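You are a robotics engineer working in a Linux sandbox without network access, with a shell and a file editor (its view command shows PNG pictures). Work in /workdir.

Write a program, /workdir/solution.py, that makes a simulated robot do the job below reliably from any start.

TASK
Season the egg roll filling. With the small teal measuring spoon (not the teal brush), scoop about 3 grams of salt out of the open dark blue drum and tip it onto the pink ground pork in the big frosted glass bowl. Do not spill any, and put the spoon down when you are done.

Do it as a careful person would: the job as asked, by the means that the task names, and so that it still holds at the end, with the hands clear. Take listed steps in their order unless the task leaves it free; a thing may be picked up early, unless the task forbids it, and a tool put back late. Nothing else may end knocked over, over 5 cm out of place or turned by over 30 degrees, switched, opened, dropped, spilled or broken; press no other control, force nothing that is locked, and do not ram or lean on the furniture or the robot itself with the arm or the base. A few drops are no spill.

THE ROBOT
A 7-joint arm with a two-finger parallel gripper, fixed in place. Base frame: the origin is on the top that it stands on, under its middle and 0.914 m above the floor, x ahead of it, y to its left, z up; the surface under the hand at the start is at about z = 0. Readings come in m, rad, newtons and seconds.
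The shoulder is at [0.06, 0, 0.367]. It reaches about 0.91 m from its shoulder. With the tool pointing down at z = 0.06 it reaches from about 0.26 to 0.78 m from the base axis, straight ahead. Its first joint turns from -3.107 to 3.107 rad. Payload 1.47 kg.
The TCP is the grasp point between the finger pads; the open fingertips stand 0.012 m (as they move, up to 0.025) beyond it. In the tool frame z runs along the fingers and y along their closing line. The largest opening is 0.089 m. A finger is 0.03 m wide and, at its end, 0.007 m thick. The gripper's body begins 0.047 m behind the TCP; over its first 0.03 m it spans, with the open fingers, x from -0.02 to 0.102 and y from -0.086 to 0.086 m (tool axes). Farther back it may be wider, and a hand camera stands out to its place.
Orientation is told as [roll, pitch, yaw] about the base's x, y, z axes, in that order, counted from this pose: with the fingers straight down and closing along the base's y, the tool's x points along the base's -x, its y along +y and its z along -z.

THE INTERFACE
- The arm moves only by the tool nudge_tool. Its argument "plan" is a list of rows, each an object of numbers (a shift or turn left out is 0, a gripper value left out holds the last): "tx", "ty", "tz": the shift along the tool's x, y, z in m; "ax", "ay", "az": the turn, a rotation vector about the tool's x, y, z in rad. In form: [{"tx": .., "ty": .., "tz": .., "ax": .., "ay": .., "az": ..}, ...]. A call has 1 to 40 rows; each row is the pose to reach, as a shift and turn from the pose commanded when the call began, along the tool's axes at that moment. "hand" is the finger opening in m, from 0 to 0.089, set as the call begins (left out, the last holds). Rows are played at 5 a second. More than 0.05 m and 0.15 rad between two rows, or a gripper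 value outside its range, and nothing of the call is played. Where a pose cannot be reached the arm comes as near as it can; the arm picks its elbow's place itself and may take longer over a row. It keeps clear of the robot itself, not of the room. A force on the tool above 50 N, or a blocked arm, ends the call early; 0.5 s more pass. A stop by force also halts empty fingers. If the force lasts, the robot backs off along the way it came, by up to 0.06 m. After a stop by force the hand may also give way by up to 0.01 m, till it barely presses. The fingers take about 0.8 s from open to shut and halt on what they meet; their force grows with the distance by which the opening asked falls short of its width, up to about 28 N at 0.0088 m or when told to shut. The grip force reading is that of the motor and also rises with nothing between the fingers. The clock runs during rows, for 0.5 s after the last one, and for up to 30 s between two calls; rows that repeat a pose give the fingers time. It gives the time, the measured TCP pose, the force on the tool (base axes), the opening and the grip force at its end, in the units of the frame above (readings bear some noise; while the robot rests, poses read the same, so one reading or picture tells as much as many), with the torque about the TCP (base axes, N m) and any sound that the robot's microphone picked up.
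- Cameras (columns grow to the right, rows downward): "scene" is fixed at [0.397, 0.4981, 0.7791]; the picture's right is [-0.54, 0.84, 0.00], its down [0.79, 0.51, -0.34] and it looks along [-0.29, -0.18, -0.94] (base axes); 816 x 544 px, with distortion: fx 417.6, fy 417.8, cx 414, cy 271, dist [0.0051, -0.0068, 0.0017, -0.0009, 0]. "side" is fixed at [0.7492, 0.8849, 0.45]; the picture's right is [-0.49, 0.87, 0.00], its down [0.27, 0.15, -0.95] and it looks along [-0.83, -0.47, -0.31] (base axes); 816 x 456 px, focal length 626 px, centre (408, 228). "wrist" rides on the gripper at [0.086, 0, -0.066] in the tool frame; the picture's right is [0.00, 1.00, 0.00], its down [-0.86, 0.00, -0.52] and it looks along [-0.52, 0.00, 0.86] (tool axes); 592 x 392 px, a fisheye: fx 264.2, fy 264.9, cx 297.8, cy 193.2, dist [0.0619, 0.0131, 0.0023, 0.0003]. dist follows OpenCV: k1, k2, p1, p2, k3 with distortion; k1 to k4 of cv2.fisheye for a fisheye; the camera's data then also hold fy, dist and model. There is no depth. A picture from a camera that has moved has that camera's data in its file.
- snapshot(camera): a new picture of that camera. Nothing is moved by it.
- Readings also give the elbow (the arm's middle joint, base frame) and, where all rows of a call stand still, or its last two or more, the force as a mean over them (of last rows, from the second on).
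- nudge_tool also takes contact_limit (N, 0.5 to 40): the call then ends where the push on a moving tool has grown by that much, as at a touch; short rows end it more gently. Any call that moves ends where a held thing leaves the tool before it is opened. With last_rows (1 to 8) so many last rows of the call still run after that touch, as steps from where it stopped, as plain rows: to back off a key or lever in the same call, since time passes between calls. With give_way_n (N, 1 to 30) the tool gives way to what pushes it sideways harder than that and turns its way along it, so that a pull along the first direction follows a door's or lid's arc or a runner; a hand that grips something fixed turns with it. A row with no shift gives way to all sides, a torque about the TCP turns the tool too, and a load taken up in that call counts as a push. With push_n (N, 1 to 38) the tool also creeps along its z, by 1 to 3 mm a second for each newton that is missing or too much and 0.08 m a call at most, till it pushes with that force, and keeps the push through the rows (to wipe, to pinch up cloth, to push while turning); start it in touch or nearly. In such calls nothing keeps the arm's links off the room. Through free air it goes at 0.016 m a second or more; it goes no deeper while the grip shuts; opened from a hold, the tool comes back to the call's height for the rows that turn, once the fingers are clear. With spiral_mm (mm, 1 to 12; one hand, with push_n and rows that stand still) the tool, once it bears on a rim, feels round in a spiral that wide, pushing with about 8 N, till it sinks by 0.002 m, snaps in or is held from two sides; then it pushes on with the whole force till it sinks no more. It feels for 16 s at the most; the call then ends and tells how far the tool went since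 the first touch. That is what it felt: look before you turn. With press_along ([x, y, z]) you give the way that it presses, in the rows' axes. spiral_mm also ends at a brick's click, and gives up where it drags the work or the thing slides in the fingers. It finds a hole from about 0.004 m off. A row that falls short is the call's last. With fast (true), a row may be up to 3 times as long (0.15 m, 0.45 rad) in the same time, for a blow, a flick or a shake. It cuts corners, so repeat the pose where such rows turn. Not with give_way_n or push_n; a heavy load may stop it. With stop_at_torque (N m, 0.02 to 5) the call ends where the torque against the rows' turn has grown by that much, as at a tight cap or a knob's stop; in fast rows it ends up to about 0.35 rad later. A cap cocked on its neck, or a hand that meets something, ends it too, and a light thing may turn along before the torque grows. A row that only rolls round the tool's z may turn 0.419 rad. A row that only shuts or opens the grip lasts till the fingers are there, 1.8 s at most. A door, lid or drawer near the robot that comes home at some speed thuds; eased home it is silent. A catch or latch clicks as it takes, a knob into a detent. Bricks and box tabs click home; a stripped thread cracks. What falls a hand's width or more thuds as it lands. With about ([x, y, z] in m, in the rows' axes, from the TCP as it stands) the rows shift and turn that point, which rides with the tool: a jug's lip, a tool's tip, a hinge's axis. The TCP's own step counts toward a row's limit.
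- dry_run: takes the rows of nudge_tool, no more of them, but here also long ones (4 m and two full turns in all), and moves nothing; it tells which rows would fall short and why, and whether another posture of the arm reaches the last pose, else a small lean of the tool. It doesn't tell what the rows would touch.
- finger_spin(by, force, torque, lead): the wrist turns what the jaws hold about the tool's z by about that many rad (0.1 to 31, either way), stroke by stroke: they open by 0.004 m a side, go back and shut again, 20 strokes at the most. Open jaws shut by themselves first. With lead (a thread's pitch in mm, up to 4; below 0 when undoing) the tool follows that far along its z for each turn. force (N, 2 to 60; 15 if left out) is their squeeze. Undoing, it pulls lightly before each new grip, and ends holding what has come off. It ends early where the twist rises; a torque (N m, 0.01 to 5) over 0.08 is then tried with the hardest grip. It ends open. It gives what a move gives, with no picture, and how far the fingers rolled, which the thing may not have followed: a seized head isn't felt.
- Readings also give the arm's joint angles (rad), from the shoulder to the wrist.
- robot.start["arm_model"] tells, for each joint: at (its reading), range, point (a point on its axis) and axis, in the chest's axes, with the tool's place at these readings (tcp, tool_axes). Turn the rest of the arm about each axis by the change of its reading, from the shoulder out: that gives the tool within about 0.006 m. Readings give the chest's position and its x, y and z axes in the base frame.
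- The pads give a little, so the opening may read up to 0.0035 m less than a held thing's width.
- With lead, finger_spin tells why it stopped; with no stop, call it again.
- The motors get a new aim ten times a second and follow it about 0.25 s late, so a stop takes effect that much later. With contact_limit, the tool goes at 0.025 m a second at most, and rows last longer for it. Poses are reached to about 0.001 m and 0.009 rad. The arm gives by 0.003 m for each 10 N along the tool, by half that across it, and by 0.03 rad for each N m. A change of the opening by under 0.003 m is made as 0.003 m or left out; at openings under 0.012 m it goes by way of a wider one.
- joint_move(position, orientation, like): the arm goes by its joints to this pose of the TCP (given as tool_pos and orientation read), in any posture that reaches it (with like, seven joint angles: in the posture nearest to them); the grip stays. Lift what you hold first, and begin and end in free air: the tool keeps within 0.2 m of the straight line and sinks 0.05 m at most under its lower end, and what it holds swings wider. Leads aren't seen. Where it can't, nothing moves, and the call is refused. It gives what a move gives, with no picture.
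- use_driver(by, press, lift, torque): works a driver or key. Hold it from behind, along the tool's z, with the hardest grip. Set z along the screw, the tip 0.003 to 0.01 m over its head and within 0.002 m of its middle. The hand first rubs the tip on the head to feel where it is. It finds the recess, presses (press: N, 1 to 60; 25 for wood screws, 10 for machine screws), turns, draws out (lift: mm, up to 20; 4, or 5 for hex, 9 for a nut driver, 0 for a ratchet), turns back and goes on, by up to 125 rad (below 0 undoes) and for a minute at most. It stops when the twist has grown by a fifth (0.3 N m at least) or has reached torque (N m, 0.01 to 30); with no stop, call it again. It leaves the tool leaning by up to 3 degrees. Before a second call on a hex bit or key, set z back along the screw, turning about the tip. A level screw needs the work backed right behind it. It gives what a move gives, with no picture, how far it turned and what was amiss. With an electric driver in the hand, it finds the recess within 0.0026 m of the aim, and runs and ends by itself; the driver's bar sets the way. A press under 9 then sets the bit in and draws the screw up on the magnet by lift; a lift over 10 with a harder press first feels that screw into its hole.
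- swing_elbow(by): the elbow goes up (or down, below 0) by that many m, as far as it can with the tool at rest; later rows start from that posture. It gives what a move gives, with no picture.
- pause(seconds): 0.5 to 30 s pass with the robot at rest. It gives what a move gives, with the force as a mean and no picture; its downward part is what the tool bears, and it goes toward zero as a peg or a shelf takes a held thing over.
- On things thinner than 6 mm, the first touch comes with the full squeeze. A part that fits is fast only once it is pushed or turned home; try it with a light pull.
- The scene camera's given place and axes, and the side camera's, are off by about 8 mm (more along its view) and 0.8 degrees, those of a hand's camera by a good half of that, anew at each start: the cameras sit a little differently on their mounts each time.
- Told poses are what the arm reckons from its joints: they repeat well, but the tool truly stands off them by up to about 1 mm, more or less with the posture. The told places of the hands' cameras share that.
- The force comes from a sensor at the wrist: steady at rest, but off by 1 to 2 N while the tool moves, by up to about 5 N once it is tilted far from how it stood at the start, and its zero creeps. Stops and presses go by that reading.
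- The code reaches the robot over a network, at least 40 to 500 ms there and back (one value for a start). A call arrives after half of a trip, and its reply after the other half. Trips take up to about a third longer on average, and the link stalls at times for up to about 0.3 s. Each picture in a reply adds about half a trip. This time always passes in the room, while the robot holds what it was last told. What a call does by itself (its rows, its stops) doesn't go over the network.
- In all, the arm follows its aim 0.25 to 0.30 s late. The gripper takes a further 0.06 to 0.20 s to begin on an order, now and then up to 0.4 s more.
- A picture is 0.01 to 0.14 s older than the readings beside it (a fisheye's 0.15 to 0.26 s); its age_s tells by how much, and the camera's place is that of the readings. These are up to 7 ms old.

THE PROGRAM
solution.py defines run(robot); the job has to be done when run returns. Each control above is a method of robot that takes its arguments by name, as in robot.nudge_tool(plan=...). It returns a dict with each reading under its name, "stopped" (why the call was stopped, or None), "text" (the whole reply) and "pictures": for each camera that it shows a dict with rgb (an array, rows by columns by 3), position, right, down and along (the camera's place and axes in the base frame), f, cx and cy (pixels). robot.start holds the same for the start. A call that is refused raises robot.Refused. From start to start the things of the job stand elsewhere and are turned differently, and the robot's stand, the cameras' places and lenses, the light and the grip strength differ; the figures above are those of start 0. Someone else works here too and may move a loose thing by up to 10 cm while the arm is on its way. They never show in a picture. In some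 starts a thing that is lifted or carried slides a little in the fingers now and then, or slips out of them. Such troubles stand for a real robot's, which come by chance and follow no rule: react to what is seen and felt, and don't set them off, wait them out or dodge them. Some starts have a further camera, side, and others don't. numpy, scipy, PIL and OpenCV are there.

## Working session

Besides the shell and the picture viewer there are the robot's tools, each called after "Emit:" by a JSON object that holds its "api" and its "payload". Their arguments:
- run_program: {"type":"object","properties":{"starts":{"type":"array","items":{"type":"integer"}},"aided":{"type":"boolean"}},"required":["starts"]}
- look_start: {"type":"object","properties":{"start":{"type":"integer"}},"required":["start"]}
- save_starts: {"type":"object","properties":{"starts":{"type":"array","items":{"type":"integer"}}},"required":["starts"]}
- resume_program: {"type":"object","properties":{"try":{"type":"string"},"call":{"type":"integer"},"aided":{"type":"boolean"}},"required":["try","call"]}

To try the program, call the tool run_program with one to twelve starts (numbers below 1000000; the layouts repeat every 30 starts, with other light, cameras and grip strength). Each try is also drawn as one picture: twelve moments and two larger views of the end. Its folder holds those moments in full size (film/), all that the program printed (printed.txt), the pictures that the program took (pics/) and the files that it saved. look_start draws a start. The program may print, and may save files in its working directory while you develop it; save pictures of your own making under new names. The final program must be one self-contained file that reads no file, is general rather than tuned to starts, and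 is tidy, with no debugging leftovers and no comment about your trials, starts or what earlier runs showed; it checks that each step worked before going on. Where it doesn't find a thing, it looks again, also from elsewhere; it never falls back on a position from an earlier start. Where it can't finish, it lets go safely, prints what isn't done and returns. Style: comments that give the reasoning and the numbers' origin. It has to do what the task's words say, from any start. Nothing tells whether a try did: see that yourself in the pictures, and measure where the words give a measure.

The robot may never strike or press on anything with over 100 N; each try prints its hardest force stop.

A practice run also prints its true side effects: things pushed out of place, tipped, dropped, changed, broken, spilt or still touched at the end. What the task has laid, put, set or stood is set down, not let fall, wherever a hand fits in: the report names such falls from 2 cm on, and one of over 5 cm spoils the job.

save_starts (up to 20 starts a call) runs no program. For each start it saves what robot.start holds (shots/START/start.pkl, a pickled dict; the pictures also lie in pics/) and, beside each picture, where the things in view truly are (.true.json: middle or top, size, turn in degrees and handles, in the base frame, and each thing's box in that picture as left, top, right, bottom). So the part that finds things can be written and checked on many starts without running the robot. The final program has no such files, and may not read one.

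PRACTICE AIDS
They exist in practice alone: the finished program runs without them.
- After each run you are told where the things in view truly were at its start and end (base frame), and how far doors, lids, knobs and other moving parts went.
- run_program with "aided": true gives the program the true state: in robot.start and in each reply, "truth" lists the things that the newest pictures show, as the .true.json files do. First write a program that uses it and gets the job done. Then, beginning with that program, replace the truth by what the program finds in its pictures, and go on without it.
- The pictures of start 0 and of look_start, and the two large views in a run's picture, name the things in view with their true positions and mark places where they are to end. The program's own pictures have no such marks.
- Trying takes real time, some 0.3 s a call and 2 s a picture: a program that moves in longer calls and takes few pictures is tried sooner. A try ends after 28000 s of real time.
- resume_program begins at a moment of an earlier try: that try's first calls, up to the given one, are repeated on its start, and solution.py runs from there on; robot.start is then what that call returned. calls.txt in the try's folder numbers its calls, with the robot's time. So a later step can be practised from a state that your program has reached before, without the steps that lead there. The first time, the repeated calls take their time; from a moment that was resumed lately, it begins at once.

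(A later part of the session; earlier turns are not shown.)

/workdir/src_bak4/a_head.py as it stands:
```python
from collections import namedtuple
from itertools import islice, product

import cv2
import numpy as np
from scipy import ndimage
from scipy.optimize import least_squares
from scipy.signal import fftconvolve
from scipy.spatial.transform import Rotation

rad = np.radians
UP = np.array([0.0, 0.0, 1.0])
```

```bash
cd /workdir && cat src/a_head.py src/b_geom.py src/c_arm.py src/d_cam.py src/e_hand.py
```

```text
from collections import namedtuple
from contextlib import suppress
from functools import cache
from itertools import islice, product

import cv2
import numpy as np
from scipy import ndimage
from scipy.optimize import least_squares
from scipy.signal import fftconvolve
from scipy.spatial.transform import Rotation

rad = np.radians
UP = np.array([0.0, 0.0, 1.0])


class Trouble(Exception):
    """A step of the job failed in a way that trying again has not mended."""


# ------------------------------------------------------------------ geometry

class Pose:
    """A place p and axes R (as columns); a @ b is b given in the frame of a."""

    def __init__(self, p, R):
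        self.p, self.R = np.asarray(p, float), np.asarray(R, float)

    def __matmul__(self, other):
        return Pose(self.p + self.R @ other.p, self.R @ other.R)

    def inv(self):
        return Pose(-self.R.T @ self.p, self.R.T)

    def apply(self, points):
        return np.asarray(points, float) @ self.R.T + self.p

    def shifted(self, by):
        return Pose(self.p + by, self.R)

    def at_height(self, z):
        return Pose([self.p[0], self.p[1], z], self.R)


def turn(vector):
    return Rotation.from_rotvec(vector).as_matrix()


def turn_vector(R):
    return Rotation.from_matrix(R).as_rotvec()


def heading(azimuth):
    return np.array([np.cos(azimuth), np.sin(azimuth), 0.0])


def azimuth_of(v):
    return np.arctan2(v[1], v[0])


def wrap(angle):
    return (angle + np.pi) % (2 * np.pi) - np.pi


def level(xy, z):
    return np.array([xy[0], xy[1], z], float)


def apart(a, b):
    """Distance of two places as seen from above."""
    return float(np.hypot(a[0] - b[0], a[1] - b[1]))


def spoon_axes(azimuth, dip=0.0, roll=0.0):
    """x runs from the handle to the cup and dips below level; z is the way the cup opens."""
    return turn(UP * azimuth) @ turn([0, dip, 0]) @ turn([roll, 0, 0])


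def tool_axes(azimuth, lean=0.0, roll=0.0):
    """Fingers down with the camera towards the azimuth; a lean points the fingers that way."""
    return turn(UP * azimuth) @ turn([roll, 0, 0]) @ turn([0, -lean, 0]) @ np.diag([1.0, -1, -1])


def fill_in(poses, step, turn_step):
    """The poses after the first, with as many between them as the two step sizes ask for."""
    dense = []
    for a, b in zip(poses, poses[1:]):
        swing = turn_vector(a.R.T @ b.R)
        n = max(1, int(np.ceil(max(np.linalg.norm(b.p - a.p) / step, np.linalg.norm(swing) / turn_step))))
        shares = np.arange(1, n + 1)[:, None] / n
        dense += map(Pose, a.p + shares * (b.p - a.p), a.R @ turn(shares * swing))
    return dense


def plane_grid(centre, half, cell, z):
    """Points of a level square about the centre, indexed [x, y]."""
    steps = np.arange(-round(half / cell), round(half / cell) + 1) * cell
    x, y = np.meshgrid(centre[0] + steps, centre[1] + steps, indexing="ij")
    return np.stack([x, y, np.full_like(x, z)], -1)


# ------------------------------------------------------------------ the arm

TRAVEL = 0.41   # m: the bottle is 0.30 tall, and a move by the joints may sink by 0.05


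class Kinematics:
    """The arm's own model, worked on many postures (rows of q) at once."""

    SPARE = 0.10   # rad kept from each joint's stop, as the arm picks its elbow a little otherwise
    STRAIGHT = 0.40   # rad: the elbow's reading at the arm's full stretch

    def __init__(self, start):
        model = start["arm_model"]
        chest = Pose(start["chest position"], np.array(start["chest axes"]).T)
        self.q0 = np.array(model["at"])
        self.low, self.high = np.array(model["range"]).T
        self.points = chest.apply(model["point"])
        axes = np.array(model["axis"]) @ chest.R.T
        self.axes = axes / np.linalg.norm(axes, axis=1, keepdims=True)
        self.tool = chest @ Pose(model["tcp"], np.array(model["tool_axes"]).T)
        self.cross = np.array([np.cross(np.eye(3), a) for a in self.axes])
        self.shoulder = self.points[1]

    def forward(self, q):
        """Tool places, tool axes, and each joint's point and axis."""
        R, t = np.tile(np.eye(3), (len(q), 1, 1)), np.zeros((len(q), 3))
        points, axes = [], []
        for i, K in enumerate(self.cross):
            points.append(R @ self.points[i] + t)
            axes.append(R @ self.axes[i])
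            angle = (q[:, i] - self.q0[i])[:, None, None]
            R = R @ (np.eye(3) + np.sin(angle) * K + (1 - np.cos(angle)) * (K @ K))
            t = points[-1] - R @ self.points[i]
        return R @ self.tool.p + t, R @ self.tool.R, np.stack(points, 1), np.stack(axes, 1)

    def solve(self, q, p, R, rounds, ease=0.0):
        """Damped least squares from q towards the poses (p, R): postures, and which got there.

        With ease, the spare joint is used to draw the arm to the middle of its ranges."""
        lever = 0.25   # m: makes a turn comparable with a shift
        middle, span = (self.high + self.low) / 2, (self.high - self.low) / 2
        for i in range(rounds + 1):
            at, axes_now, points, axes = self.forward(q)
            error = np.hstack([p - at, lever * turn_vector(R @ axes_now.transpose(0, 2, 1))])
            size = np.linalg.norm(error, axis=1, keepdims=True)
            if i == rounds or (not ease and size.max() < 0.001):
                return q, size[:, 0] < 0.002
            error *= np.minimum(1, 0.08 / (size + 1e-9))
            J = np.concatenate([np.cross(axes, at[:, None] - points), lever * axes], 2)
            inverse = J @ np.linalg.inv(J.transpose(0, 2, 1) @ J + 1e-4 * np.eye(6))
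            pull = -ease * (i < rounds - 3) * ((q - middle) / span) ** 3 * [1, 1, 6, 1, 1, 1, 1]
            error -= np.einsum("nji,nj->ni", J, pull)
            change = np.clip(np.einsum("nji,ni->nj", inverse, error) + pull, -0.4, 0.4)
            q = np.clip(q + change, self.low + self.SPARE, self.high - self.SPARE)

    def seeds(self, place):
        """Elbow-up postures facing the place, with the wrist wound in each of its ways."""
        facing = azimuth_of(place - self.shoulder)
        return np.array([[facing, 0.4, 0, 1.9, fore, 0.9, spin]
                         for fore in (-1.5, 0, 1.5) for spin in (-2.1, 0, 2.1)])

    def trace(self, q, paths):
        """Follows each path from its own posture. Gives the postures [step, path, joint] and how
        freely each path is done: the least distance to a stop in rad, or -1 where it can't be."""
        paths = [fill_in(path, 0.04, 0.2) for path in paths]
        track, good = [q], np.ones(len(q), bool)
        for step in range(max(map(len, paths))):
            going = np.flatnonzero(good & [step < len(path) for path in paths])
            if not len(going):
                break
            poses = [paths[i][step] for i in going]
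            new, there = self.solve(q[going], np.array([a.p for a in poses]), np.array([a.R for a in poses]), 8)
            good[going] = there & (np.abs(new - q[going]).max(1) < 0.9)
            q = q.copy()
            q[going] = new
            track.append(q)
        track = np.array(track)
        freedom = np.minimum(track - self.low, self.high - track)
        freedom[..., 3] = np.minimum(freedom[..., 3] + 0.15, track[..., 3] - self.STRAIGHT)
        return track, np.where(good, freedom[1:].min((0, 2), initial=9), -1.0)


class Arm:
    """Moves the tool through poses given in the base frame and keeps the latest readings."""

    FINGERS_DOWN = np.diag([-1.0, 1, -1])   # the tool's axes at orientation zero

    def __init__(self, robot):
        self.robot = robot
        self.reading = robot.start
        self.model = Kinematics(robot.start)

    @property
    def pose(self):
        turned = Rotation.from_euler("xyz", self.reading["orientation"]).as_matrix()
        return Pose(self.reading["tool_pos"], turned @ self.FINGERS_DOWN)

    @property
    def joints(self):
        return np.array(self.reading["joint angles"])

    @property
    def gap(self):
        return self.reading["finger_gap"]

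    def rows(self, poses):
        back = self.pose.inv()
        steps = [back @ pose for pose in poses]
        return [dict(zip(("tx", "ty", "tz", "ax", "ay", "az"), map(float, [*s.p, *turn_vector(s.R)])))
                for s in steps]

    def move(self, poses, step=0.04, turn_step=0.12, **options):
        """Goes through the poses, one step each 0.2 s. Gives why it was stopped, or None."""
        dense = fill_in([self.pose] + list(poses), step, turn_step)
        for first in range(0, len(dense), 40):
            try:
                self.reading = self.robot.nudge_tool(plan=self.rows(dense[first:first + 40]), **options)
            except self.robot.Refused as refusal:
                return str(refusal)
            if self.reading["stopped"]:
                return self.reading["stopped"]
        return None

    def is_at(self, pose, within=0.005):
        off = self.pose.inv() @ pose
        return np.linalg.norm(off.p) < within and np.linalg.norm(turn_vector(off.R)) < 8 * within

    def can_follow(self, poses):
        """The arm's own word on whether it gets through the poses from where it stands."""
        ways = (fill_in([self.pose] + list(poses), 0.04 * coarse, 0.13 * coarse) for coarse in (1, 2, 3, 5, 12))
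        dense = next((way for way in ways if len(way) <= 40), None)
        if dense is None:
            return False
        try:
            answer = self.robot.dry_run(plan=self.rows(dense))
        except self.robot.Refused:
            return False
        return not answer.get("would fall short")

    def swing_to(self, pose, posture, splits=2):
        """Goes by the joints, high over the counter. Gives whether it got there.

        A flip of the wrist swings the tool too wide for one move, so it is made in halves."""
        turned = Rotation.from_matrix(pose.R @ self.FINGERS_DOWN.T).as_euler("xyz")
        try:
            self.reading = self.robot.joint_move(position=pose.p.tolist(), orientation=turned.tolist(),
                                                 like=posture.tolist())
        except self.robot.Refused:
            halfway = (self.joints + posture) / 2
            (p,), (R,), _, _ = self.model.forward(halfway[None])
            between = Pose(p, R).at_height(max(p[2], TRAVEL + 0.05))
            return splits > 0 and self.swing_to(between, halfway, splits - 1) and self.swing_to(pose, posture, splits - 1)
        return self.is_at(pose, 0.01)

    def set_gap(self, gap):
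        self.reading = self.robot.nudge_tool(plan=[{"tx": 0.0}] * 5, hand=gap)


# ------------------------------------------------------------------ pictures

class View:
    """A picture with its camera's model; mount corrects the told place of the camera."""

    def __init__(self, picture, mount=None):
        self.rgb = np.ascontiguousarray(picture["rgb"])
        u, _, vt = np.linalg.svd(np.column_stack([picture["right"], picture["down"], picture["along"]]))
        self.told = Pose(picture["position"], u @ vt)
        self.pose = self.told @ mount if mount else self.told
        self.focal = np.array([picture["f"], picture.get("fy", picture["f"])])
        self.middle = np.array([picture["cx"], picture["cy"]])
        self.fisheye = picture.get("model") == "fisheye"
        self.k = np.array(picture.get("dist", np.zeros(5)), float)
        self.usable = np.ones(self.rgb.shape[:2], np.uint8)
        if self.fisheye:   # the corners beyond the lens's circle are black
            v, u = np.indices(self.usable.shape)
            self.usable[np.hypot(u - self.middle[0], v - self.middle[1]) > 1.08 * self.focal[0]] = 0

    def stretch(self, x):
        """The lens's radial factor at the squared angle (fisheye) or squared tangent x. The
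        tangential terms of the fixed cameras are left out: these only tell where to look."""
        return np.polyval([*self.k[3::-1], 1] if self.fisheye else [self.k[4], self.k[1], self.k[0], 1], x)

    def pixels(self, points):
        local = (np.asarray(points, float) - self.pose.p) @ self.pose.R
        side = np.hypot(local[..., 0], local[..., 1]) + 1e-12
        out = np.arctan2(side, local[..., 2])
        out = out if self.fisheye else np.tan(np.minimum(out, 1.2))
        return local[..., :2] * (out * self.stretch(out ** 2) / side)[..., None] * self.focal + self.middle

    def rays(self, pixels):
        xy = (np.asarray(pixels, float) - self.middle) / self.focal
        seen = np.hypot(xy[..., 0], xy[..., 1]) + 1e-12
        out = seen
        for _ in range(10):
            out = seen / self.stretch(out ** 2)
        out = out if self.fisheye else np.arctan(out)
        return np.concatenate([xy * (np.sin(out) / seen)[..., None], np.cos(out)[..., None]], -1) @ self.pose.R.T

    def on_plane(self, pixels, z):
        rays = self.rays(pixels)
        return self.pose.p + rays * ((z - self.pose.p[2]) / np.minimum(rays[..., 2:], -1e-3))

    def sample(self, points, image=None):
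        """The picture (or an image made from it) at a 2-D array of points, and where that is valid."""
        uv = self.pixels(points).astype(np.float32)
        values = cv2.remap(self.rgb if image is None else image, uv, None, cv2.INTER_LINEAR)
        return values, cv2.remap(self.usable, uv, None, cv2.INTER_NEAREST) > 0

    def hide(self, solids, by=9):
        """Marks the outlines of convex solids (the hand, what it holds) as showing nothing."""
        hidden = np.zeros_like(self.usable)
        for points in solids:
            cv2.fillConvexPoly(hidden, cv2.convexHull(self.pixels(points).astype(np.int32)), 1)
        self.usable[cv2.dilate(hidden, np.ones((2 * by + 1,) * 2, np.uint8)) > 0] = 0

    @property
    def grey(self):
        return cv2.cvtColor(self.rgb, cv2.COLOR_RGB2GRAY)


def counter_matches(views):
    """For each pair of views (i, j), the pixels in both that show the same spots of the counter.

    The views are laid flat on z = 0, where the counter's pattern can differ by a small shift only."""
    cell, half, search = 0.0015, 13, 10
    wide = half + search
    grid = plane_grid(np.mean([view.pose.p for view in views], 0), 0.55, cell, 0.0)
    flats, inner = [], []
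    for view in views:
        flat, valid = view.sample(grid, view.grey)
        valid &= np.linalg.norm(grid - view.pose.p, axis=2) < 1.5 * view.pose.p[2]
        flats.append(flat)
        inner.append(ndimage.minimum_filter(valid, 2 * wide + 1, mode="constant")[::20, ::20])
    pairs = []
    for i, j in zip(*np.tril_indices(len(views), -1)):
        spots, shifts = [], []
        for x, y in np.argwhere(inner[i] & inner[j]) * 20:
            fit = cv2.matchTemplate(flats[j][x - wide:x + wide + 1, y - wide:y + wide + 1],
                                    flats[i][x - half:x + half + 1, y - half:y + half + 1], cv2.TM_CCOEFF_NORMED)
            u, v = np.unravel_index(fit.argmax(), fit.shape)
            if fit[u, v] < 0.8 or not (0 < u < 2 * search and 0 < v < 2 * search):
                continue
            before, after = np.array([fit[u - 1, v], fit[u, v - 1]]), np.array([fit[u + 1, v], fit[u, v + 1]])
            bend = 2 * fit[u, v] - before - after
            if bend.min() > 0.04:   # a sharp peak, not a stretch of some edge
                spots.append(grid[x, y])
                shifts.append([*(np.array([u, v]) - search + (after - before) / (2 * bend)) * cell, 0])
        if spots:
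            pairs.append((i, j, views[i].pixels(spots), views[j].pixels(np.add(spots, shifts))))
    return pairs


def align(views, mount, mount_free):
    """Corrects the views' poses till they agree on the counter, and gives the camera's mount.

    Each view may be off by the arm's 1 mm. With mount_free, a common part is fitted too: how
    the camera really sits on the hand, which is told to about 4 mm and 0.5 degrees only."""
    def ground(view, pixels):
        spots = view.on_plane(pixels, 0.0)
        reach = spots - view.pose.p
        slide = np.eye(3)[:2] - (reach[:, :2] / reach[:, 2:])[..., None] * UP
        swing = np.cross(np.eye(3), reach[:, None]).transpose(0, 2, 1)
        return spots[:, :2], np.concatenate([slide @ view.pose.R, slide @ swing @ view.pose.R], 2)

    n = len(views)
    common = [0.005] * 3 + [0.01] * 3 if mount_free else [1e-6] * 6
    prior = 1 / np.array(([0.0007] * 3 + [0.002] * 3) * n + common) ** 2
    x = np.zeros((n + 1, 6))
    for scales in ((4, 3, 2, 1.5, 1), (1, 0.7, 0.5, 0.4, 0.4, 0.4)):   # mm; raised things drop out
        pairs = counter_matches(views)
        for scale in scales:
            H, g = np.diag(prior), prior * x.ravel()
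            for i, j, in_i, in_j in pairs:
                (at_i, slope_i), (at_j, slope_j) = ground(views[i], in_i), ground(views[j], in_j)
                gap = at_i - at_j
                weight = 1 / (1 + (gap ** 2).sum(1) / (scale / 1000) ** 2) ** 2 / 0.001 ** 2
                J = np.concatenate([slope_i, -slope_j, slope_i - slope_j], 2)
                own = np.concatenate([np.arange(6) + 6 * k for k in (i, j, n)])
                H[np.ix_(own, own)] += np.einsum("n,nki,nkj->ij", weight, J, J)
                g[own] += np.einsum("n,nki,nk->i", weight, J, gap)
            x -= np.linalg.solve(H, g).reshape(-1, 6)
            for view, own in zip(views, x[:n] + x[n]):
                view.pose = view.told @ mount @ Pose(own[:3], turn(own[3:]))
    return mount @ Pose(x[n, :3], turn(x[n, 3:]))


def stereo_points(a, b):
    """Points of the surfaces that two views show, matched on a common downward image plane."""
    size, focal = 640, 250.0   # px: 52 degrees to each side at about the fisheye's own sharpness
    base = b.pose.p - a.pose.p
    x = base / np.linalg.norm(base)
    y = np.cross(-UP, x) / np.linalg.norm(np.cross(UP, x))
    v, u = (np.indices((size, size)) - size / 2) / focal
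    rays = u[..., None] * x + v[..., None] * y + np.cross(x, y)
    (left, valid), (right, valid_right) = (view.sample(view.pose.p + rays) for view in (a, b))
    spread = focal * np.linalg.norm(base)
    least, count = int(spread / a.pose.p[2]) - 5, 80   # from under the counter up to 0.3 m
    matcher = cv2.StereoSGBM_create(least, count, 5, P1=500, P2=3000, disp12MaxDiff=1, uniquenessRatio=8,
                                    speckleWindowSize=60, speckleRange=1, mode=cv2.STEREO_SGBM_MODE_HH)
    pad = ((0, 0), (least + count, 0), (0, 0))   # the matcher skips that many columns
    shift = matcher.compute(np.pad(left, pad), np.pad(right, pad))[:, least + count:] / 16
    rows, columns = np.indices(shift.shape)
    inner, inner_right = (ndimage.binary_erosion(m, iterations=4) for m in (valid, valid_right))
    valid = inner & (shift > max(least, 1)) & inner_right[rows, np.clip(columns - shift, 0, size - 1).astype(int)]
    return a.pose.p + rays[valid] * (spread / shift[valid])[:, None]


# ------------------------------------------------------------------ shapes of hand and spoon

CAMERA = np.array([0.086, 0.0, -0.066])   # in the tool frame


def box(x, y, z, spacing=0.011):
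    """Points on the faces of a box given by its three ranges."""
    sides = [np.linspace(lo, hi, max(2, int(np.ceil((hi - lo) / spacing)) + 1)) for lo, hi in (x, y, z)]
    points = np.stack(np.meshgrid(*sides, indexing="ij"), -1)
    face = np.ones(points.shape[:3], bool)
    face[1:-1, 1:-1, 1:-1] = False
    return points[face]


def fingertip(gap):
    """How far the fingertips stand beyond the TCP: 0.025 m shut, 0.012 m wide open."""
    return 0.025 - 0.013 * (gap / 0.089) ** 2


def pad_corner(gap, lean=1.0):
    """The spot of the pads, in the tool frame, that comes lowest when the hand leans that much."""
    return np.array([-0.013 * np.clip(lean / rad(15), -1, 1), 0, fingertip(gap)])


def finger_parts(gap):
    """Pad, knuckle and outer link of both fingers in the tool frame, as measured from the side."""
    tip, half = fingertip(gap), gap / 2
    parts = [box((-0.015, 0.015), (half, half + 0.008), (tip - 0.015, tip), 0.008),
             box((-0.015, 0.015), (half, half + 0.019), (tip - 0.072, tip - 0.015)),
             box((-0.006, 0.006), (half + 0.019, 0.056 + 0.35 * gap), (tip - 0.095, tip - 0.055))]
    return parts + [part * [1, -1, 1] for part in parts]


def body_parts():
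    """The rest of the hand in the tool frame: shell, rear box, camera, its bracket, and wrist."""
    around = np.array([heading(a) for a in np.arange(0, 2 * np.pi, np.pi / 10)])
    rounded = np.sign(around) * np.abs(around) ** 0.6
    shell = [rounded * [np.interp(z, (-0.157, -0.047), (0.039, 0.027)), 0.055, 0] + UP * z
             for z in np.linspace(-0.157, -0.047, 10)]
    wrist = [around * 0.043 + UP * z for z in np.arange(-0.27, -0.16, 0.015)]
    camera = box((-0.013, 0.013), (-0.016, 0.016), (-0.014, 0.014)) @ turn([0, rad(31), 0]) + [0.096, 0, -0.083]
    return [np.vstack(shell), box((-0.06, -0.03), (-0.02, 0.02), (-0.13, -0.087)), camera,
            np.linspace([0.04, 0, -0.13], [0.09, 0, -0.098], 6), np.vstack(wrist)]
```

```bash
cd /workdir && cat src/f_spoon.py src/g_room.py
```

```text
# The spoon's frame: origin in the middle of the cup's rim, axes as in spoon_axes. The sizes are
# measured in close pictures; the handle's top lies in the plane of the rim.
CUP_RADIUS, CUP_DEPTH, HANDLE_END = 0.0155, 0.0125, 0.1145
REST_DIP = rad(-5)   # lying on the counter, it rests on the cup's bottom and the handle's end


def handle_width(back):
    return np.interp(back, (0.015, 0.106), (0.0104, 0.0166))


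def spoon_outline():
    """Points round the spoon's edge in its own frame, in order."""
    cup = [CUP_RADIUS * heading(a) for a in rad(np.arange(-150, 151, 10))]
    side = [[-back, handle_width(back) / 2, 0] for back in np.linspace(0.018, 0.102, 15)]
    end = [[-0.1062, 0, 0] + 0.0083 * heading(a) for a in rad(np.arange(90, 271, 20))]
    return np.vstack([cup, side, end, np.multiply(side[::-1], [1, -1, 1])])


OUTLINE = spoon_outline()
SPOON_BODY = np.vstack([OUTLINE[::2], OUTLINE[:31:3] * 0.7 - UP * 0.009, [-UP * CUP_DEPTH]])


# ------------------------------------------------------------------ seeing the spoon

# How far the spoon may be off a guess, along and about its own axes (m, rad).
LYING = np.array([0.01, 0.01, 0.0003, 0.003, 0.003, 0.1])
HELD = np.array([0.01, 0.002, 0.0002, 0.03, 0.05, 0.03])   # it can only slide along its handle and droop


def teal(view):
    """How far red lies below green and blue, in grey levels and as a share of the brightness.

    The spoon has a share of about 0.7, or 0.3 through the glass; grey things have about 0."""
    r, g, b = cv2.GaussianBlur(view.rgb.astype(np.float32), (0, 0), 0.7).transpose(2, 0, 1)
    excess = np.minimum(g, b) - r
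    return excess, excess / (np.maximum(g, b) + 12)


def teal_edge_distance(view):
    """Pixels from the edge of teal things, below zero inside. The edge lies at half the excess."""
    excess, share = teal(view)
    strong = np.where(share > 0.22, excess, 0)
    inside = (excess > 0.45 * cv2.dilate(strong, np.ones((5, 5)))) & (cv2.dilate(strong, np.ones((3, 3))) > 12)
    inside = ndimage.binary_fill_holes(inside)
    signed = ndimage.distance_transform_edt(~inside) - ndimage.distance_transform_edt(inside)
    return ndimage.gaussian_filter(signed - 0.5 * np.sign(signed), 0.7)


def fit_spoon(views, guess, slack, pivot=None):
    """Moves the spoon's outline onto the teal edges in the views.

    slack is how far it may be off the guess, along and about its own axes; it turns about the
    pivot, or else about its cup. Gives the pose and, for each view, the share of the outline in
    sight that lies on an edge."""
    about = np.zeros(3) if pivot is None else guess.inv().apply(pivot)
    fields = [teal_edge_distance(view) for view in views]
    seen = [view.sample(guess.apply(OUTLINE)[None])[1][0] for view in views]

    def pose_at(x):
        R = turn(x[3:] * slack[3:])
        return guess @ Pose(about + R @ (x[:3] * slack[:3] - about), R)

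    def misses(x):
        points = pose_at(x).apply(OUTLINE)
        return [ndimage.map_coordinates(field, view.pixels(points[ok]).T[::-1], order=1, mode="nearest")
                for view, field, ok in zip(views, fields, seen)]

    def cost(x, scale):
        miss = np.concatenate(misses(x))
        return np.concatenate([miss / np.hypot(1, miss / scale), x])   # hidden stretches stop pulling

    x = np.zeros(6)
    for scale in (12, 4, 1.2):   # px
        x = least_squares(cost, x, args=(scale,), max_nfev=30).x
    return pose_at(x), np.array([(np.abs(m) < 1.3).sum() / max(len(m), 0.6 * len(OUTLINE)) for m in misses(x)])


def spoon_shapes(view, z):
    """Poses at the height z where the view shows a teal patch of about the spoon's shape."""
    cell, half = 0.002, 0.075
    excess, share = teal(view)
    grid = plane_grid(view.pose.p, 0.7, cell, z)
    flat, valid = view.sample(grid, np.where(share > 0.18, excess, 0).astype(np.float32))
    flat *= valid
    patches, count = ndimage.label(flat > 25)
    found = []
    for index in range(1, count + 1):
        spots, weights = grid[patches == index], flat[patches == index]
        if not 0.0007 < len(spots) * cell ** 2 < 0.005:   # m2; the spoon covers 0.002
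            continue
        middle = spots.mean(0)
        long_way = azimuth_of(np.linalg.svd(spots - middle, full_matrices=False)[2][0])
        near = view.sample(plane_grid(middle, half + 0.04, cell, z), excess)[0].clip(0, np.median(weights))
        best = (0, None)
        for azimuth in np.add.outer([0, np.pi], rad(np.arange(-6, 7, 3))).ravel() + long_way:
            shape = np.zeros((2 * round(half / cell) + 1,) * 2, np.uint8)
            edge = ((OUTLINE + [0.05, 0, 0]) @ spoon_axes(azimuth).T)[:, 1::-1] / cell + len(shape) // 2
            cv2.fillPoly(shape, [np.rint(edge * 16).astype(np.int32)], 255, cv2.LINE_AA, 4)
            fit = cv2.matchTemplate(near, shape.astype(np.float32), cv2.TM_CCOEFF_NORMED)
            shift = (np.array(np.unravel_index(fit.argmax(), fit.shape)) - len(fit) // 2) * cell
            if fit.max() > best[0]:
                cup = level(middle[:2] + shift, z) + 0.05 * heading(azimuth)
                best = (fit.max(), Pose(cup, spoon_axes(azimuth, REST_DIP)))
        if best[0] > 0.55:
            found.append(best)
    return found


def find_spoon(views, heights=(0.01,)):
    """The pose of a spoon lying about level that at least two of the views agree on, or None.

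    The brush is teal too, but has another outline and leans in its cup."""
    guesses = sorted((guess for view in views for z in heights for guess in spoon_shapes(view, z)),
                     key=lambda guess: -guess[0])
    tried, best = [], (0, None)
    for _, guess in guesses:
        if any(apart(guess.p, other.p) < 0.015 for other in tried) or len(tried) > 5:
            continue
        tried.append(guess)
        pose, shares = fit_spoon(views, guess, np.array([0.01, 0.01, 0.01, 0.01, 0.03, 0.1]))
        clear = [view for view, share in zip(views, shares) if share > 0.75]
        if len(clear) >= 2 and np.sort(shares)[-2:].sum() > best[0]:
            slack = np.array([0.01, 0.01, 0.01, 0.01, 0.03, 0.1])
            if pose.p[2] < CUP_DEPTH + 0.01:   # on the counter, whose height is known better than it is seen
                pose, slack = Pose(level(pose.p, CUP_DEPTH), spoon_axes(azimuth_of(pose.R[:, 0]), REST_DIP)), LYING
            best = (np.sort(shares)[-2:].sum(), fit_spoon(clear, pose, slack)[0])
    return best[1]


def count_grains(view, spoon):
    """How many grains lie in the level cup, to about one grain.

    It is the mean of two counts that err in different ways: the bright spots of a grain's size
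    (6 mm), and the area that isn't teal, of which each grain covers 24.4 mm2."""
    cell = 0.0003
    grid = plane_grid([0, 0], CUP_RADIUS + 0.004, cell, 0)
    from_rim = CUP_RADIUS - np.linalg.norm(grid, axis=2)
    flat, valid = view.sample(spoon.apply(grid))
    inside = valid & (from_rim > 0.001)
    red = flat[..., 0].astype(float)
    ratio = red / (flat[..., 1:].mean(2) + 5)
    bare = np.percentile(ratio[from_rim > 0.001], 15)   # the cup's own colour in this light
    white = (ratio - bare) / (1 - bare)
    area = ndimage.binary_opening(inside & (white > 0.55), iterations=3).sum() * cell ** 2
    spots = -ndimage.gaussian_laplace(red * (from_rim > cell), 0.0012 / cell)
    near = np.linalg.norm(plane_grid([0, 0], 6, 1, 0), axis=2) <= 6
    peaks = (spots == ndimage.maximum_filter(spots, footprint=near)) & (spots > 0) & inside
    return (area / 24.4e-6 + (peaks & (ndimage.gaussian_filter(white, 2) > 0.75)).sum()) / 2


# ------------------------------------------------------------------ the counter and what is on it

# Sizes of the two vessels, measured in stereo pictures; both rims are level circles.
DRUM_RADIUS, DRUM_TOP = 0.045, 0.128
BOWL_RADIUS, BOWL_TOP = 0.168, 0.141
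FOOD_RADIUS, FOOD_TOP = 0.125, 0.115


def rim_near(views, guess, radius, z, half):
    """The middle of the level circle near the guess that the views' edges follow best, and how well.

    Each edge votes with its direction alone, so the faint rim of the glass counts like any other.
    At the rim's height only the rim falls in the same place in all views."""
    cell = radius / 45 if radius < 0.1 else 0.0015
    grid = plane_grid(guess, half + radius + 4 * cell, cell, z)
    votes, count = np.zeros(grid.shape[:2], complex), np.zeros(grid.shape[:2])
    for view in views:
        flat, valid = view.sample(grid, view.grey)
        light = np.log(flat + 10.0)
        slope = sum(ndimage.gaussian_filter(light, 1.0, order) * unit for order, unit in (((1, 0), 1), ((0, 1), 1j)))
        valid = ndimage.binary_erosion(valid, iterations=3, border_value=1)
        votes += valid * slope ** 2 / (np.abs(slope) ** 2 + 0.02 ** 2)
        count += valid
    votes /= np.maximum(count, 1)
    ring = plane_grid([0, 0], radius + 4 * cell, cell, 0) @ [1, 1j, 0]
    weight = np.exp(-0.5 * ((np.abs(ring) - radius) / (1.2 * cell)) ** 2)
    fit = fftconvolve(votes, weight * np.exp(-2j * np.angle(ring)) / weight.sum(), "valid").real
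    peak = np.unravel_index(fit.argmax(), fit.shape)
    return level(np.add(guess[:2], (np.array(peak) - len(fit) // 2) * cell), 0.0), fit.max()


class Room:
    """Heights over the counter, from stereo pairs, and how far any point is from what stands there."""

    CELL = 0.005
    FLAT = 0.007   # m: the stereo heights of the bare counter stay under this

    def __init__(self, stations, centre):
        self.views = [view for station in stations for view in station]
        self.grid = plane_grid(centre, 1.25, self.CELL, 0.0)
        pairs = [pair for station in stations for pair in zip(station, station[1:] + station)]
        self.eyes, self.clouds = [a.pose.p for a, _ in pairs], [stereo_points(a, b) for a, b in pairs]
        self.heights = self.tops(self.clouds)
        self.floor = self.tops([cloud[cloud[:, 2] < 0.035] for cloud in self.clouds])   # under overhangs too

    def index(self, points):
        return (np.asarray(points)[..., :2] - self.grid[0, 0, :2]) / self.CELL

    def cells(self, points):
        return tuple(np.clip(np.rint(self.index(points)).astype(int), 0, len(self.grid) - 1).T)

    def ceilings(self):
        """How high each spot can be at most, as lines of sight of two clouds have passed over it."""
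        levels = np.arange(0.02, 0.37, 0.02)
        passes = np.zeros(levels.shape + self.heights.shape, np.uint8)
        for eye, cloud in zip(self.eyes, self.clouds):
            for layer, z in zip(passes, levels):
                rays = cloud[cloud[:, 2] < z - 0.015] - eye
                layer[self.cells(eye + rays * (z - eye[2]) / rays[:, 2:])] += 1
        passes[-1] = 2
        return ndimage.grey_opening(levels[(passes >= 2).argmax(0)], 5) - 0.03   # tall things are 25 mm wide

    def tops(self, clouds):
        """The height that two clouds, and a third of all that saw the spot, reach; -1 where unseen."""
        layers = np.full((len(clouds),) + self.grid.shape[:2], -1, np.float32)
        for layer, points in zip(layers, clouds):
            np.maximum.at(layer, self.cells(points), points[:, 2])
        rank = np.maximum(1, (layers > -1).sum(0) // 3)
        tops = np.take_along_axis(-np.sort(-layers, 0), rank[None], 0)[0]
        usual = ndimage.median_filter(tops, 3)
        return np.where((usual < tops) | (tops == -1), usual, tops)   # lone spikes are mismatches

    def distances(self, place):
        return np.linalg.norm(self.grid[..., :2] - place[:2], axis=2)

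    def share(self, inner, outer, low, high):
        """For each spot, the share of a ring about it that has heights between low and high."""
        ring = np.linalg.norm(plane_grid([0, 0], outer, self.CELL, 0), axis=2)
        ring = (ring >= inner) & (ring <= outer)
        return fftconvolve((self.heights > low) & (self.heights < high), ring / ring.sum(), "same")

    def peaks(self, score, least):
        """The places of the best scores, at least 0.1 m apart."""
        places = []
        while score.max() > least and len(places) < 5:
            places.append(self.grid[np.unravel_index(score.argmax(), score.shape)])
            score = np.where(self.distances(places[-1]) < 0.1, 0, score)
        return places

    def nearest_views(self, place, count=6):
        return sorted(self.views, key=lambda view: apart(view.pose.p, place))[:count]

    def bowl_guesses(self):
        """Places with a wide heap of food just under the height of the bowl's rim."""
        return self.peaks(self.share(0, FOOD_RADIUS - 0.01, 0.09, 0.15) - self.share(0, BOWL_RADIUS, 0.16, 1), 0.3)

    def drum_guesses(self):
        """Places with a small raised floor, the salt, that stand clear of other tall things."""
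        return self.peaks(self.share(0, 0.035, 0.05, 0.135) - self.share(0.06, 0.08, 0.05, 1), 0.4)

    def vessel(self, guesses, radius, top):
        """The guess, refined, at which a rim of that size is. True rims fit by 0.5 to 0.8, others by under 0.3."""
        fits = [rim_near(self.nearest_views(guess), guess, radius, top, 0.02 + radius / 4) for guess in guesses]
        return max(((fit, place) for place, fit in fits if fit > 0.4), key=lambda pair: pair[0], default=(0, None))[1]

    def salt_level(self, drum):
        return float(np.median(self.heights[(self.distances(drum) < 0.03) & (self.heights > 0)]))

    def take_out(self, spoon):
        """Clears the spoon from the map, down to what lies round it."""
        covered = np.zeros(self.heights.shape, np.uint8)
        cv2.fillPoly(covered, [np.rint(self.index(spoon.apply(OUTLINE))[:, ::-1]).astype(np.int32)], 1)
        near = ndimage.distance_transform_edt(covered == 0) * self.CELL < 0.012
        for heights in (self.heights, self.floor):
            heights[near & (heights < spoon.p[2] + 0.008)] = max(spoon.p[2] - CUP_DEPTH - 0.004, 0)

    def carry_over(self, old, new, radius):
        """Follows a vessel that someone has moved."""
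        spots = np.argwhere(self.distances(old) < radius + 0.012)
        tops = self.heights[tuple(spots.T)]
        self.heights[tuple(spots.T)] = 0.02
        moved = tuple((spots + np.rint((new - old)[:2] / self.CELL).astype(int)).T)
        self.heights[moved] = np.maximum(self.heights[moved], tops)

    def settle(self, bowl, drum, centre):
        """Works out the distance to the nearest thing, and to the edge of the bare counter.

        Stereo sees the glass badly, and the hand may have to reach under its rim. So the bowl
        goes in as a solid of its own, by its outline as seen from the side."""
        heights = self.heights.copy()
        # What was not seen, and the top of what is tall, counts as high as it could be.
        unsure = (heights == -1) | (heights > 0.1)
        heights[unsure] = np.maximum(heights, np.maximum(self.ceilings(), self.FLAT))[unsure]
        for place, radius, top in ((np.zeros(2), 0.2, 0.12), (bowl, FOOD_RADIUS, 0.15)):   # the robot's stand, the food
            heights[(self.distances(place) < radius) & (heights > top)] = top
        under_rim = (self.distances(bowl) >= FOOD_RADIUS) & (self.distances(bowl) < BOWL_RADIUS + 0.015)
        heights[under_rim] = np.where(self.floor > -1, self.floor, 0.017)[under_rim]
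        heights[self.distances(drum) < DRUM_RADIUS + self.CELL / 2] = DRUM_TOP
        self.bare = ndimage.distance_transform_edt(np.abs(heights) < self.FLAT - 0.002) * self.CELL

        self.corner = np.maximum(np.rint(self.index(centre)).astype(int) - 125, 0)
        part = tuple(slice(first, first + 250) for first in self.corner)
        z = np.arange(0, 0.36, self.CELL)
        wall = np.interp(z, (0.016, 0.04, 0.07, 0.1, BOWL_TOP), (0.07, 0.1, 0.125, 0.146, BOWL_RADIUS))
        solid = (self.distances(bowl)[part][..., None] < wall + 0.005) & (z < BOWL_TOP + 0.005)
        solid |= (heights[part][..., None] > np.maximum(z - self.CELL / 2, self.FLAT))
        self.field = (ndimage.distance_transform_edt(~solid) * self.CELL).astype(np.float32)

    def clearance(self, points):
        """Distance of each point from all that stands on the counter; the counter itself aside."""
        where = np.concatenate([self.index(points) - self.corner, points[..., 2:] / self.CELL], -1)
        inside = ndimage.map_coordinates(self.field, np.moveaxis(where, -1, 0), order=1, mode="nearest")
        return np.maximum(inside, points[..., 2] - 0.36)

    def bare_round(self, points):
        """How far the bare counter reaches round each point."""
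        return ndimage.map_coordinates(self.bare, np.moveaxis(self.index(points), -1, 0), order=0)


def pork_spot(views, bowl):
    """The middle of the pork, or None.

    Colour casts and glare can make the pork white, so it is told from its neighbours: on the
    scale from green (scallion) to purple (onion) it lies between them, and it is the one wide,
    even patch there."""
    cell = 0.002
    grid = plane_grid(bowl, BOWL_RADIUS, cell, FOOD_TOP)
    food = np.linalg.norm(grid[..., :2] - bowl[:2], axis=2) < FOOD_RADIUS - 0.005
    total, count = np.zeros(food.shape), np.zeros(food.shape)
    for view in views:
        flat, valid = view.sample(grid)
        valid &= food
        if valid.sum() > 0.7 * food.sum():
            r, g, b = cv2.GaussianBlur(flat.astype(np.float32), (0, 0), 2).transpose(2, 0, 1)
            purple = (b - g + 0.2 * (r - g)) / (r + g + b + 30)
            low, middle, high = np.percentile(purple[valid], (15, 50, 85))
            total += valid * (purple - middle) / (high - low + 1e-6)
            count += valid
    if not count.any():
        return None
    purple = total / np.maximum(count, 1)
    disc = np.linalg.norm(plane_grid([0, 0], 0.05, cell, 0), axis=2) <= 0.05   # the pork is 0.11 m wide
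    even = max((fftconvolve((count > 0) * np.maximum(1 - np.abs(purple - tone) / 0.6, 0), disc / disc.sum(), "same")
                for tone in np.percentile(purple[count > 0], (25, 35, 45, 55))), key=np.max)
    return grid[even > even.max() - 0.02].mean(0) if even.max() > 0.6 else None
```

```bash
cd /workdir && cat src/h_plan.py
```

```text
# ------------------------------------------------------------------ planning

HELD_GAP = 0.016
SPARE_GAP = 0.011   # 5 mm on each side of the spoon: a wider opening needs more room for its fingers
PEEP_GAP = 0.045   # open enough for the camera to see the spoon between the fingers
TIPPED = rad(138)   # the grains cling: most leave at 110 degrees, the last at 135
SCOOP_DIPS = ((rad(55), 0.0), (rad(38), 0.3))   # with their costs; the flatter one reaches farther
DEEPEST = 0.018

Task = namedtuple("Task", "poses cost note")   # poses of the tool, the first one in free air
Plan = namedtuple("Plan", "merit lead task posture end")   # lead: the way to the task, None for a swing
Grasp = namedtuple("Grasp", "back azimuth lean roll")   # back from the cup; azimuth from the spoon's


def tool_azimuth(pose):
    return azimuth_of(pose.R[:, 1]) + np.pi / 2


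def grasp_gap(grasp):
    return SPARE_GAP + (handle_width(grasp.back) if grasp.back else 2 * CUP_RADIUS)


def grasp_pose(spoon, grasp):
    """The tool with the lowest corner of its pads beside the grasped spot, on what bears the spoon."""
    R = tool_axes(azimuth_of(spoon.R[:, 0]) + grasp.azimuth, grasp.lean, grasp.roll)
    gap = grasp_gap(grasp)
    corner = R @ pad_corner(gap, grasp.lean)
    lowest = (np.vstack(finger_parts(gap)) @ R[2]).min()
    ground = spoon.apply(SPOON_BODY)[:, 2].min()
    return Pose(level(spoon.apply([-grasp.back, 0, 0]) - corner, ground - lowest), R)


def trailed(spoon, shift):
    """Poses of the spoon while its cup is drawn along the counter and the handle trails behind."""
    path = [spoon]
    for _ in range(10):
        cup = path[-1].p + shift / 10
        path.append(Pose(cup, spoon_axes(azimuth_of(cup - path[-1].apply([-HANDLE_END, 0, 0])), REST_DIP)))
    return path


def scoop_path(drum, salt, azimuth, dip, depth):
    """Poses of the spoon for a stroke across the drum with the cup's middle that deep in the salt.

    It goes in steeply, as the handle has to pass the near rim, moves towards the far wall and
    levels out while it rises. That heaps the grains at the lip, so it then tilts back, which
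    rolls them to the middle. It begins and ends level over the drum."""
    first, last, slope = (np.interp(dip, rad([38, 55]), pair)
                          for pair in ((0.013, -0.003), (0.024, 0.016), rad([35, 42])))
    keys = [(0.0, DRUM_TOP + 0.035, 0), (first - 0.008, salt + 0.018, dip), (first, salt - depth + 0.004, dip),
            (last, salt - depth, slope), (last + 0.002, salt + 0.002, rad(33)), (0.02, salt + 0.017, rad(22)),
            (0.016, DRUM_TOP + 0.004, rad(10)), (0.005, DRUM_TOP + 0.02, 0), (0.0, DRUM_TOP + 0.04, rad(-20)),
            (0.0, DRUM_TOP + 0.045, rad(-20)), (0.0, DRUM_TOP + 0.035, 0)]
    return [Pose(level(drum + ahead * heading(azimuth), z), spoon_axes(azimuth, down)) for ahead, z, down in keys]


class Planner:
    """Finds ways for the tool that are clear of the room and that the arm can follow."""

    def __init__(self, model, room):
        self.model, self.room = model, room
        self.body = np.vstack(body_parts())
        self.fingers = cache(lambda gap: np.vstack(finger_parts(HELD_GAP)[2::3] if gap is None else finger_parts(gap)))

    def room_left(self, poses, gap, hold=None):
        """What is left between the hand and the room on this way, beyond a margin that is 2 mm
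        for fingers and spoon, which have to come close to things, and 6 mm for the rest.

        With no gap, the fingers' ends are left out: they go into the drum, which is solid in the map."""
        poses = poses[:1] + fill_in(poses, 0.015, 0.1)
        p, R = np.array([pose.p for pose in poses]), np.array([pose.R.T for pose in poses])
        near = np.vstack([self.fingers(gap), hold.apply(SPOON_BODY)]) if hold else self.fingers(gap)
        near, body = near @ R + p[:, None], self.body @ R + p[:, None]
        if body[..., 2].min() < 0.01:
            return -1.0
        return min(self.room.clearance(near).min() - 0.002, self.room.clearance(body).min() - 0.006)

    def forearm_clear(self, track):
        """For each path of a track, whether the forearm (0.06 m thick at most) stays off the room."""
        steps, paths = track[::3].shape[:2]
        joints = self.model.forward(track[::3].reshape(-1, 7))[2]
        axis = np.concatenate([np.linspace(joints[:, a], joints[:, b], 6) for a, b in ((3, 5), (5, 6))])
        return (self.room.clearance(axis) > 0.07).all(0).reshape(steps, paths).all(0)

    def transits(self, a, b, gap, hold):
        """Ways from a to b, turning either way round, each at the lowest height that is clear."""
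        shoulder = self.model.shoulder
        short = wrap(tool_azimuth(b) - tool_azimuth(a))
        rest = turn_vector(a.R.T @ turn(-UP * short) @ b.R)
        bearing = azimuth_of(a.p - shoulder)
        sweep = wrap(azimuth_of(b.p - shoulder) - bearing)
        ways = []
        for swing in (short, short - np.copysign(2 * np.pi, short)):
            if abs(swing) > rad(300):
                continue
            shares = np.linspace(0, 1, 2 + int(max(abs(swing), 3 * abs(sweep)) / 0.7))
            radii = np.linspace(apart(a.p, shoulder), apart(b.p, shoulder), len(shares))
            across = [Pose(shoulder + radius * heading(bearing + share * sweep),
                           turn(UP * swing * share) @ a.R @ turn(rest * share))
                      for share, radius in zip(shares, radii)]
            for z in np.arange(max(a.p[2], b.p[2]), TRAVEL + 0.06, 0.03):
                way = [pose.at_height(z) for pose in across]
                if self.room_left(way, gap, hold) > 0.022:
                    ways.append(way)
                    break
        return ways

    def rank(self, leads, tasks, starts):
        """Plans for those of the ways that can be followed from their postures, the best first."""
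        if not tasks:
            return []
        track, freedom = self.model.trace(np.array(starts), [(lead or []) + task.poses
                                                             for lead, task in zip(leads, tasks)])
        travel = np.abs(np.diff(track, axis=0)).max(2).sum(0)
        usable = (freedom > 0.05) & self.forearm_clear(track)
        flipped = track[-1, :, 5] < -0.7   # a wrist bent backwards has little range left for the work
        merit = np.minimum(freedom, 0.45) - 0.02 * travel - 0.15 * flipped
        plans = [Plan(merit[i] - tasks[i].cost, leads[i], tasks[i], starts[i], track[-1, i])
                 for i in np.flatnonzero(usable)]
        return sorted(plans, key=lambda plan: -plan.merit)

    def by_transit(self, tasks, pose, posture, gap, hold):
        """Plans that carry the tool from the pose to a task on a path of our own."""
        pairs = [([pose] + way, task) for task in tasks for way in self.transits(pose, task.poses[0], gap, hold)]
        return self.rank([lead for lead, _ in pairs], [task for _, task in pairs], [posture] * len(pairs))

    def by_swing(self, tasks):
        """Plans that begin high above a task, in whichever posture suits it."""
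        if not tasks:
            return []
        tasks = [task._replace(poses=[task.poses[0].at_height(max(TRAVEL, task.poses[0].p[2]))] + task.poses)
                 for task in tasks]
        seeds = np.array([self.model.seeds(task.poses[0].p) for task in tasks])
        owner = np.repeat(np.arange(len(tasks)), seeds.shape[1])
        q, there = self.model.solve(seeds.reshape(-1, 7), np.array([tasks[i].poses[0].p for i in owner]),
                                    np.array([tasks[i].poses[0].R for i in owner]), 30, ease=0.3)
        kept = np.flatnonzero(there & (np.abs(q[:, 2]) < 1.2) & (q[:, 1] > -1.2))   # elbow up
        kept = kept[np.argsort(np.abs(q[kept, 2]))]   # of like postures, keep the most upright
        kept = kept[np.unique(np.column_stack([owner, np.rint(q[:, 4:] / 1.5)])[kept], axis=0, return_index=True)[1]]
        return self.rank([None] * len(kept), [tasks[i] for i in owner[kept]], q[kept])

    def approaches(self, pose, gap, hold, cost, note):
        """Tasks that come down on a pose at the counter: from straight above, or at a slant from
        the side. Their last 25 mm are straight down."""
        if self.room_left([pose, pose.shifted(0.025 * UP)], gap, hold) < 0:
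            return []
        tasks = []
        for aside in (0.0, 0.06, 0.12):
            for way in rad(np.arange(0, 360 if aside else 1, 45)):
                entry = pose.shifted(0.13 * UP + aside * heading(way))
                poses = [entry, pose.shifted(0.025 * UP), pose]
                left = self.room_left(poses, gap, hold)
                if left > 0 and self.room_left([entry.at_height(TRAVEL), entry], PEEP_GAP, hold) > 0.005:
                    tasks.append(Task(poses, cost + aside + 25 * max(0.012 - left, 0), note))
            if tasks and apart(pose.p, self.model.shoulder) > 0.3:   # nearer, the arm may need a slant
                break
        return sorted(tasks, key=lambda task: task.cost)[:8]

    def grasps(self, spoon, choices):
        """Tasks that take the lying spoon by one of the choices, which are pairs of grasp and cost."""
        tasks = []
        for grasp, cost in choices:
            pose = grasp_pose(spoon, grasp)
            tasks += self.approaches(pose, grasp_gap(grasp), pose.inv() @ spoon, cost, grasp)
        return sorted(tasks, key=lambda task: task.cost)[:120]

    def grasp_room(self, spoon, choices):
        """The most room that one of the grasps has round the lying spoon."""
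        return max(self.room_left([grasp_pose(spoon, grasp)], grasp_gap(grasp)) for grasp, _ in choices)

    def slides(self, spoon, choices):
        """Tasks that draw the spoon, by a corner of the shut fingers in its cup, to where one of the
        grasps has room. The cup is round, so the hand may lean any way that is free."""
        goals = []
        for length, way in product((0.03, 0.05, 0.075, 0.1), rad(np.arange(0, 360, 22.5))):
            path = trailed(spoon, length * heading(way))
            swept = np.array([pose.apply(SPOON_BODY) for pose in path[1:]])
            left = self.grasp_room(path[-1], choices) if self.room.clearance(swept).min() > 0.003 else -1
            if left > 0.004:
                rough = self.room.bare_round(np.array([pose.p for pose in path[1:]])).min() < 0.01
                goals.append((2 * length + 20 * max(0.02 - left, 0) + 0.3 * rough, path[-1]))
        tasks = []
        for azimuth, lean, roll in product(rad(np.arange(0, 360, 10)), rad([55, 42, -35]), rad([0, -15, 15])):
            R = tool_axes(azimuth, lean, roll)
            pose = Pose(spoon.p - 0.009 * UP - R @ [-0.015 * np.sign(lean), 0, fingertip(0)], R)
            for task in self.approaches(pose, 0.0, None, 0.4 * abs(roll), None)[:2]:
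                for cost, goal in sorted(goals, key=lambda pair: pair[0])[:8]:
                    after = [pose.shifted(goal.p - spoon.p + z * UP) for z in (0, 0.13)]
                    if self.room_left([pose] + after, 0.0) > 0:
                        tasks.append(Task(task.poses + after, task.cost + cost, goal))
        return sorted(tasks, key=lambda task: task.cost)[:120]

    def resting_places(self, near, azimuth):
        """Poses for the spoon with 2 cm of bare counter all round, with a cost; the nearest first."""
        spots = plane_grid(near, 0.4, 0.025, CUP_DEPTH).reshape(-1, 3)
        places = []
        for swing in rad(np.arange(-180, 180, 30)):
            R = spoon_axes(azimuth + swing, REST_DIP)
            cups = spots + 0.05 * heading(azimuth + swing)
            free = self.room.bare_round(cups[:, None] + OUTLINE[::4] @ R.T).min(1) >= 0.02
            places += [(2 * apart(spot, near) + 0.06 * abs(swing), Pose(cup, R))
                       for spot, cup in zip(spots[free], cups[free])]
        return sorted(places, key=lambda place: place[0])

    def resting_tilt(self, hold):
        """How the held spoon comes down, as seen from its lying pose. Where it has turned in the
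        fingers, one end has to touch first, or the hand would meet the counter before it."""
        lying = Pose(CUP_DEPTH * UP, spoon_axes(0, REST_DIP))
        for tilt in rad([0, 5, -5, 10, -10]):
            spoon = Pose(np.zeros(3), spoon_axes(0, REST_DIP + tilt))
            spoon = spoon.at_height(-spoon.apply(SPOON_BODY)[:, 2].min())
            if (spoon @ hold.inv()).apply(self.body)[:, 2].min() > 0.011:
                break
        return lying.inv() @ spoon

    def scoops(self, drum, salt, hold):
        """Tasks that scoop at the greatest depth, one for each azimuth and dip that is clear."""
        tasks = []
        for azimuth, (dip, cost) in product(rad(np.arange(0, 360, 15)), SCOOP_DIPS):
            poses = [spoon @ hold.inv() for spoon in scoop_path(drum, salt, azimuth, dip, DEEPEST)]
            if self.room_left(poses, None) > 0.006:
                tasks.append(Task(poses, cost, (azimuth, dip)))
        return tasks

    def tips(self, target, highest, hold):
        """Tasks that turn the level spoon over about its cup, which stays above the target.

        The turn ends with the camera under the hand, as the fingers then needn't point upwards.
        The cup rises only as the camera comes down, and by then most of the grains have left."""
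        tasks = []
        for azimuth, swing in product(rad(np.arange(0, 360, 40)), rad([-130, -90, -50, -15, 15, 50, 90, 130, 180])):
            ends = [Pose(target, spoon_axes(azimuth)), Pose(target, spoon_axes(azimuth + swing + np.pi, TIPPED))]
            poses, rise, early = [], 0.0, 0.0
            for spoon in ends[:1] + fill_in(ends, 1, 0.2):
                pose = spoon @ hold.inv()
                while (target[2] + rise <= highest
                       and self.room_left(poses[-1:] + [pose.shifted(rise * UP)], HELD_GAP, hold) < 0.012):
                    rise += 0.01
                poses.append(pose.shifted(rise * UP))
                early = rise if spoon.R[2, 2] > np.cos(rad(118)) else early
            if target[2] + rise <= highest:
                tasks.append(Task(poses, 5 * early + 1.5 * rise, None))
        return tasks
```

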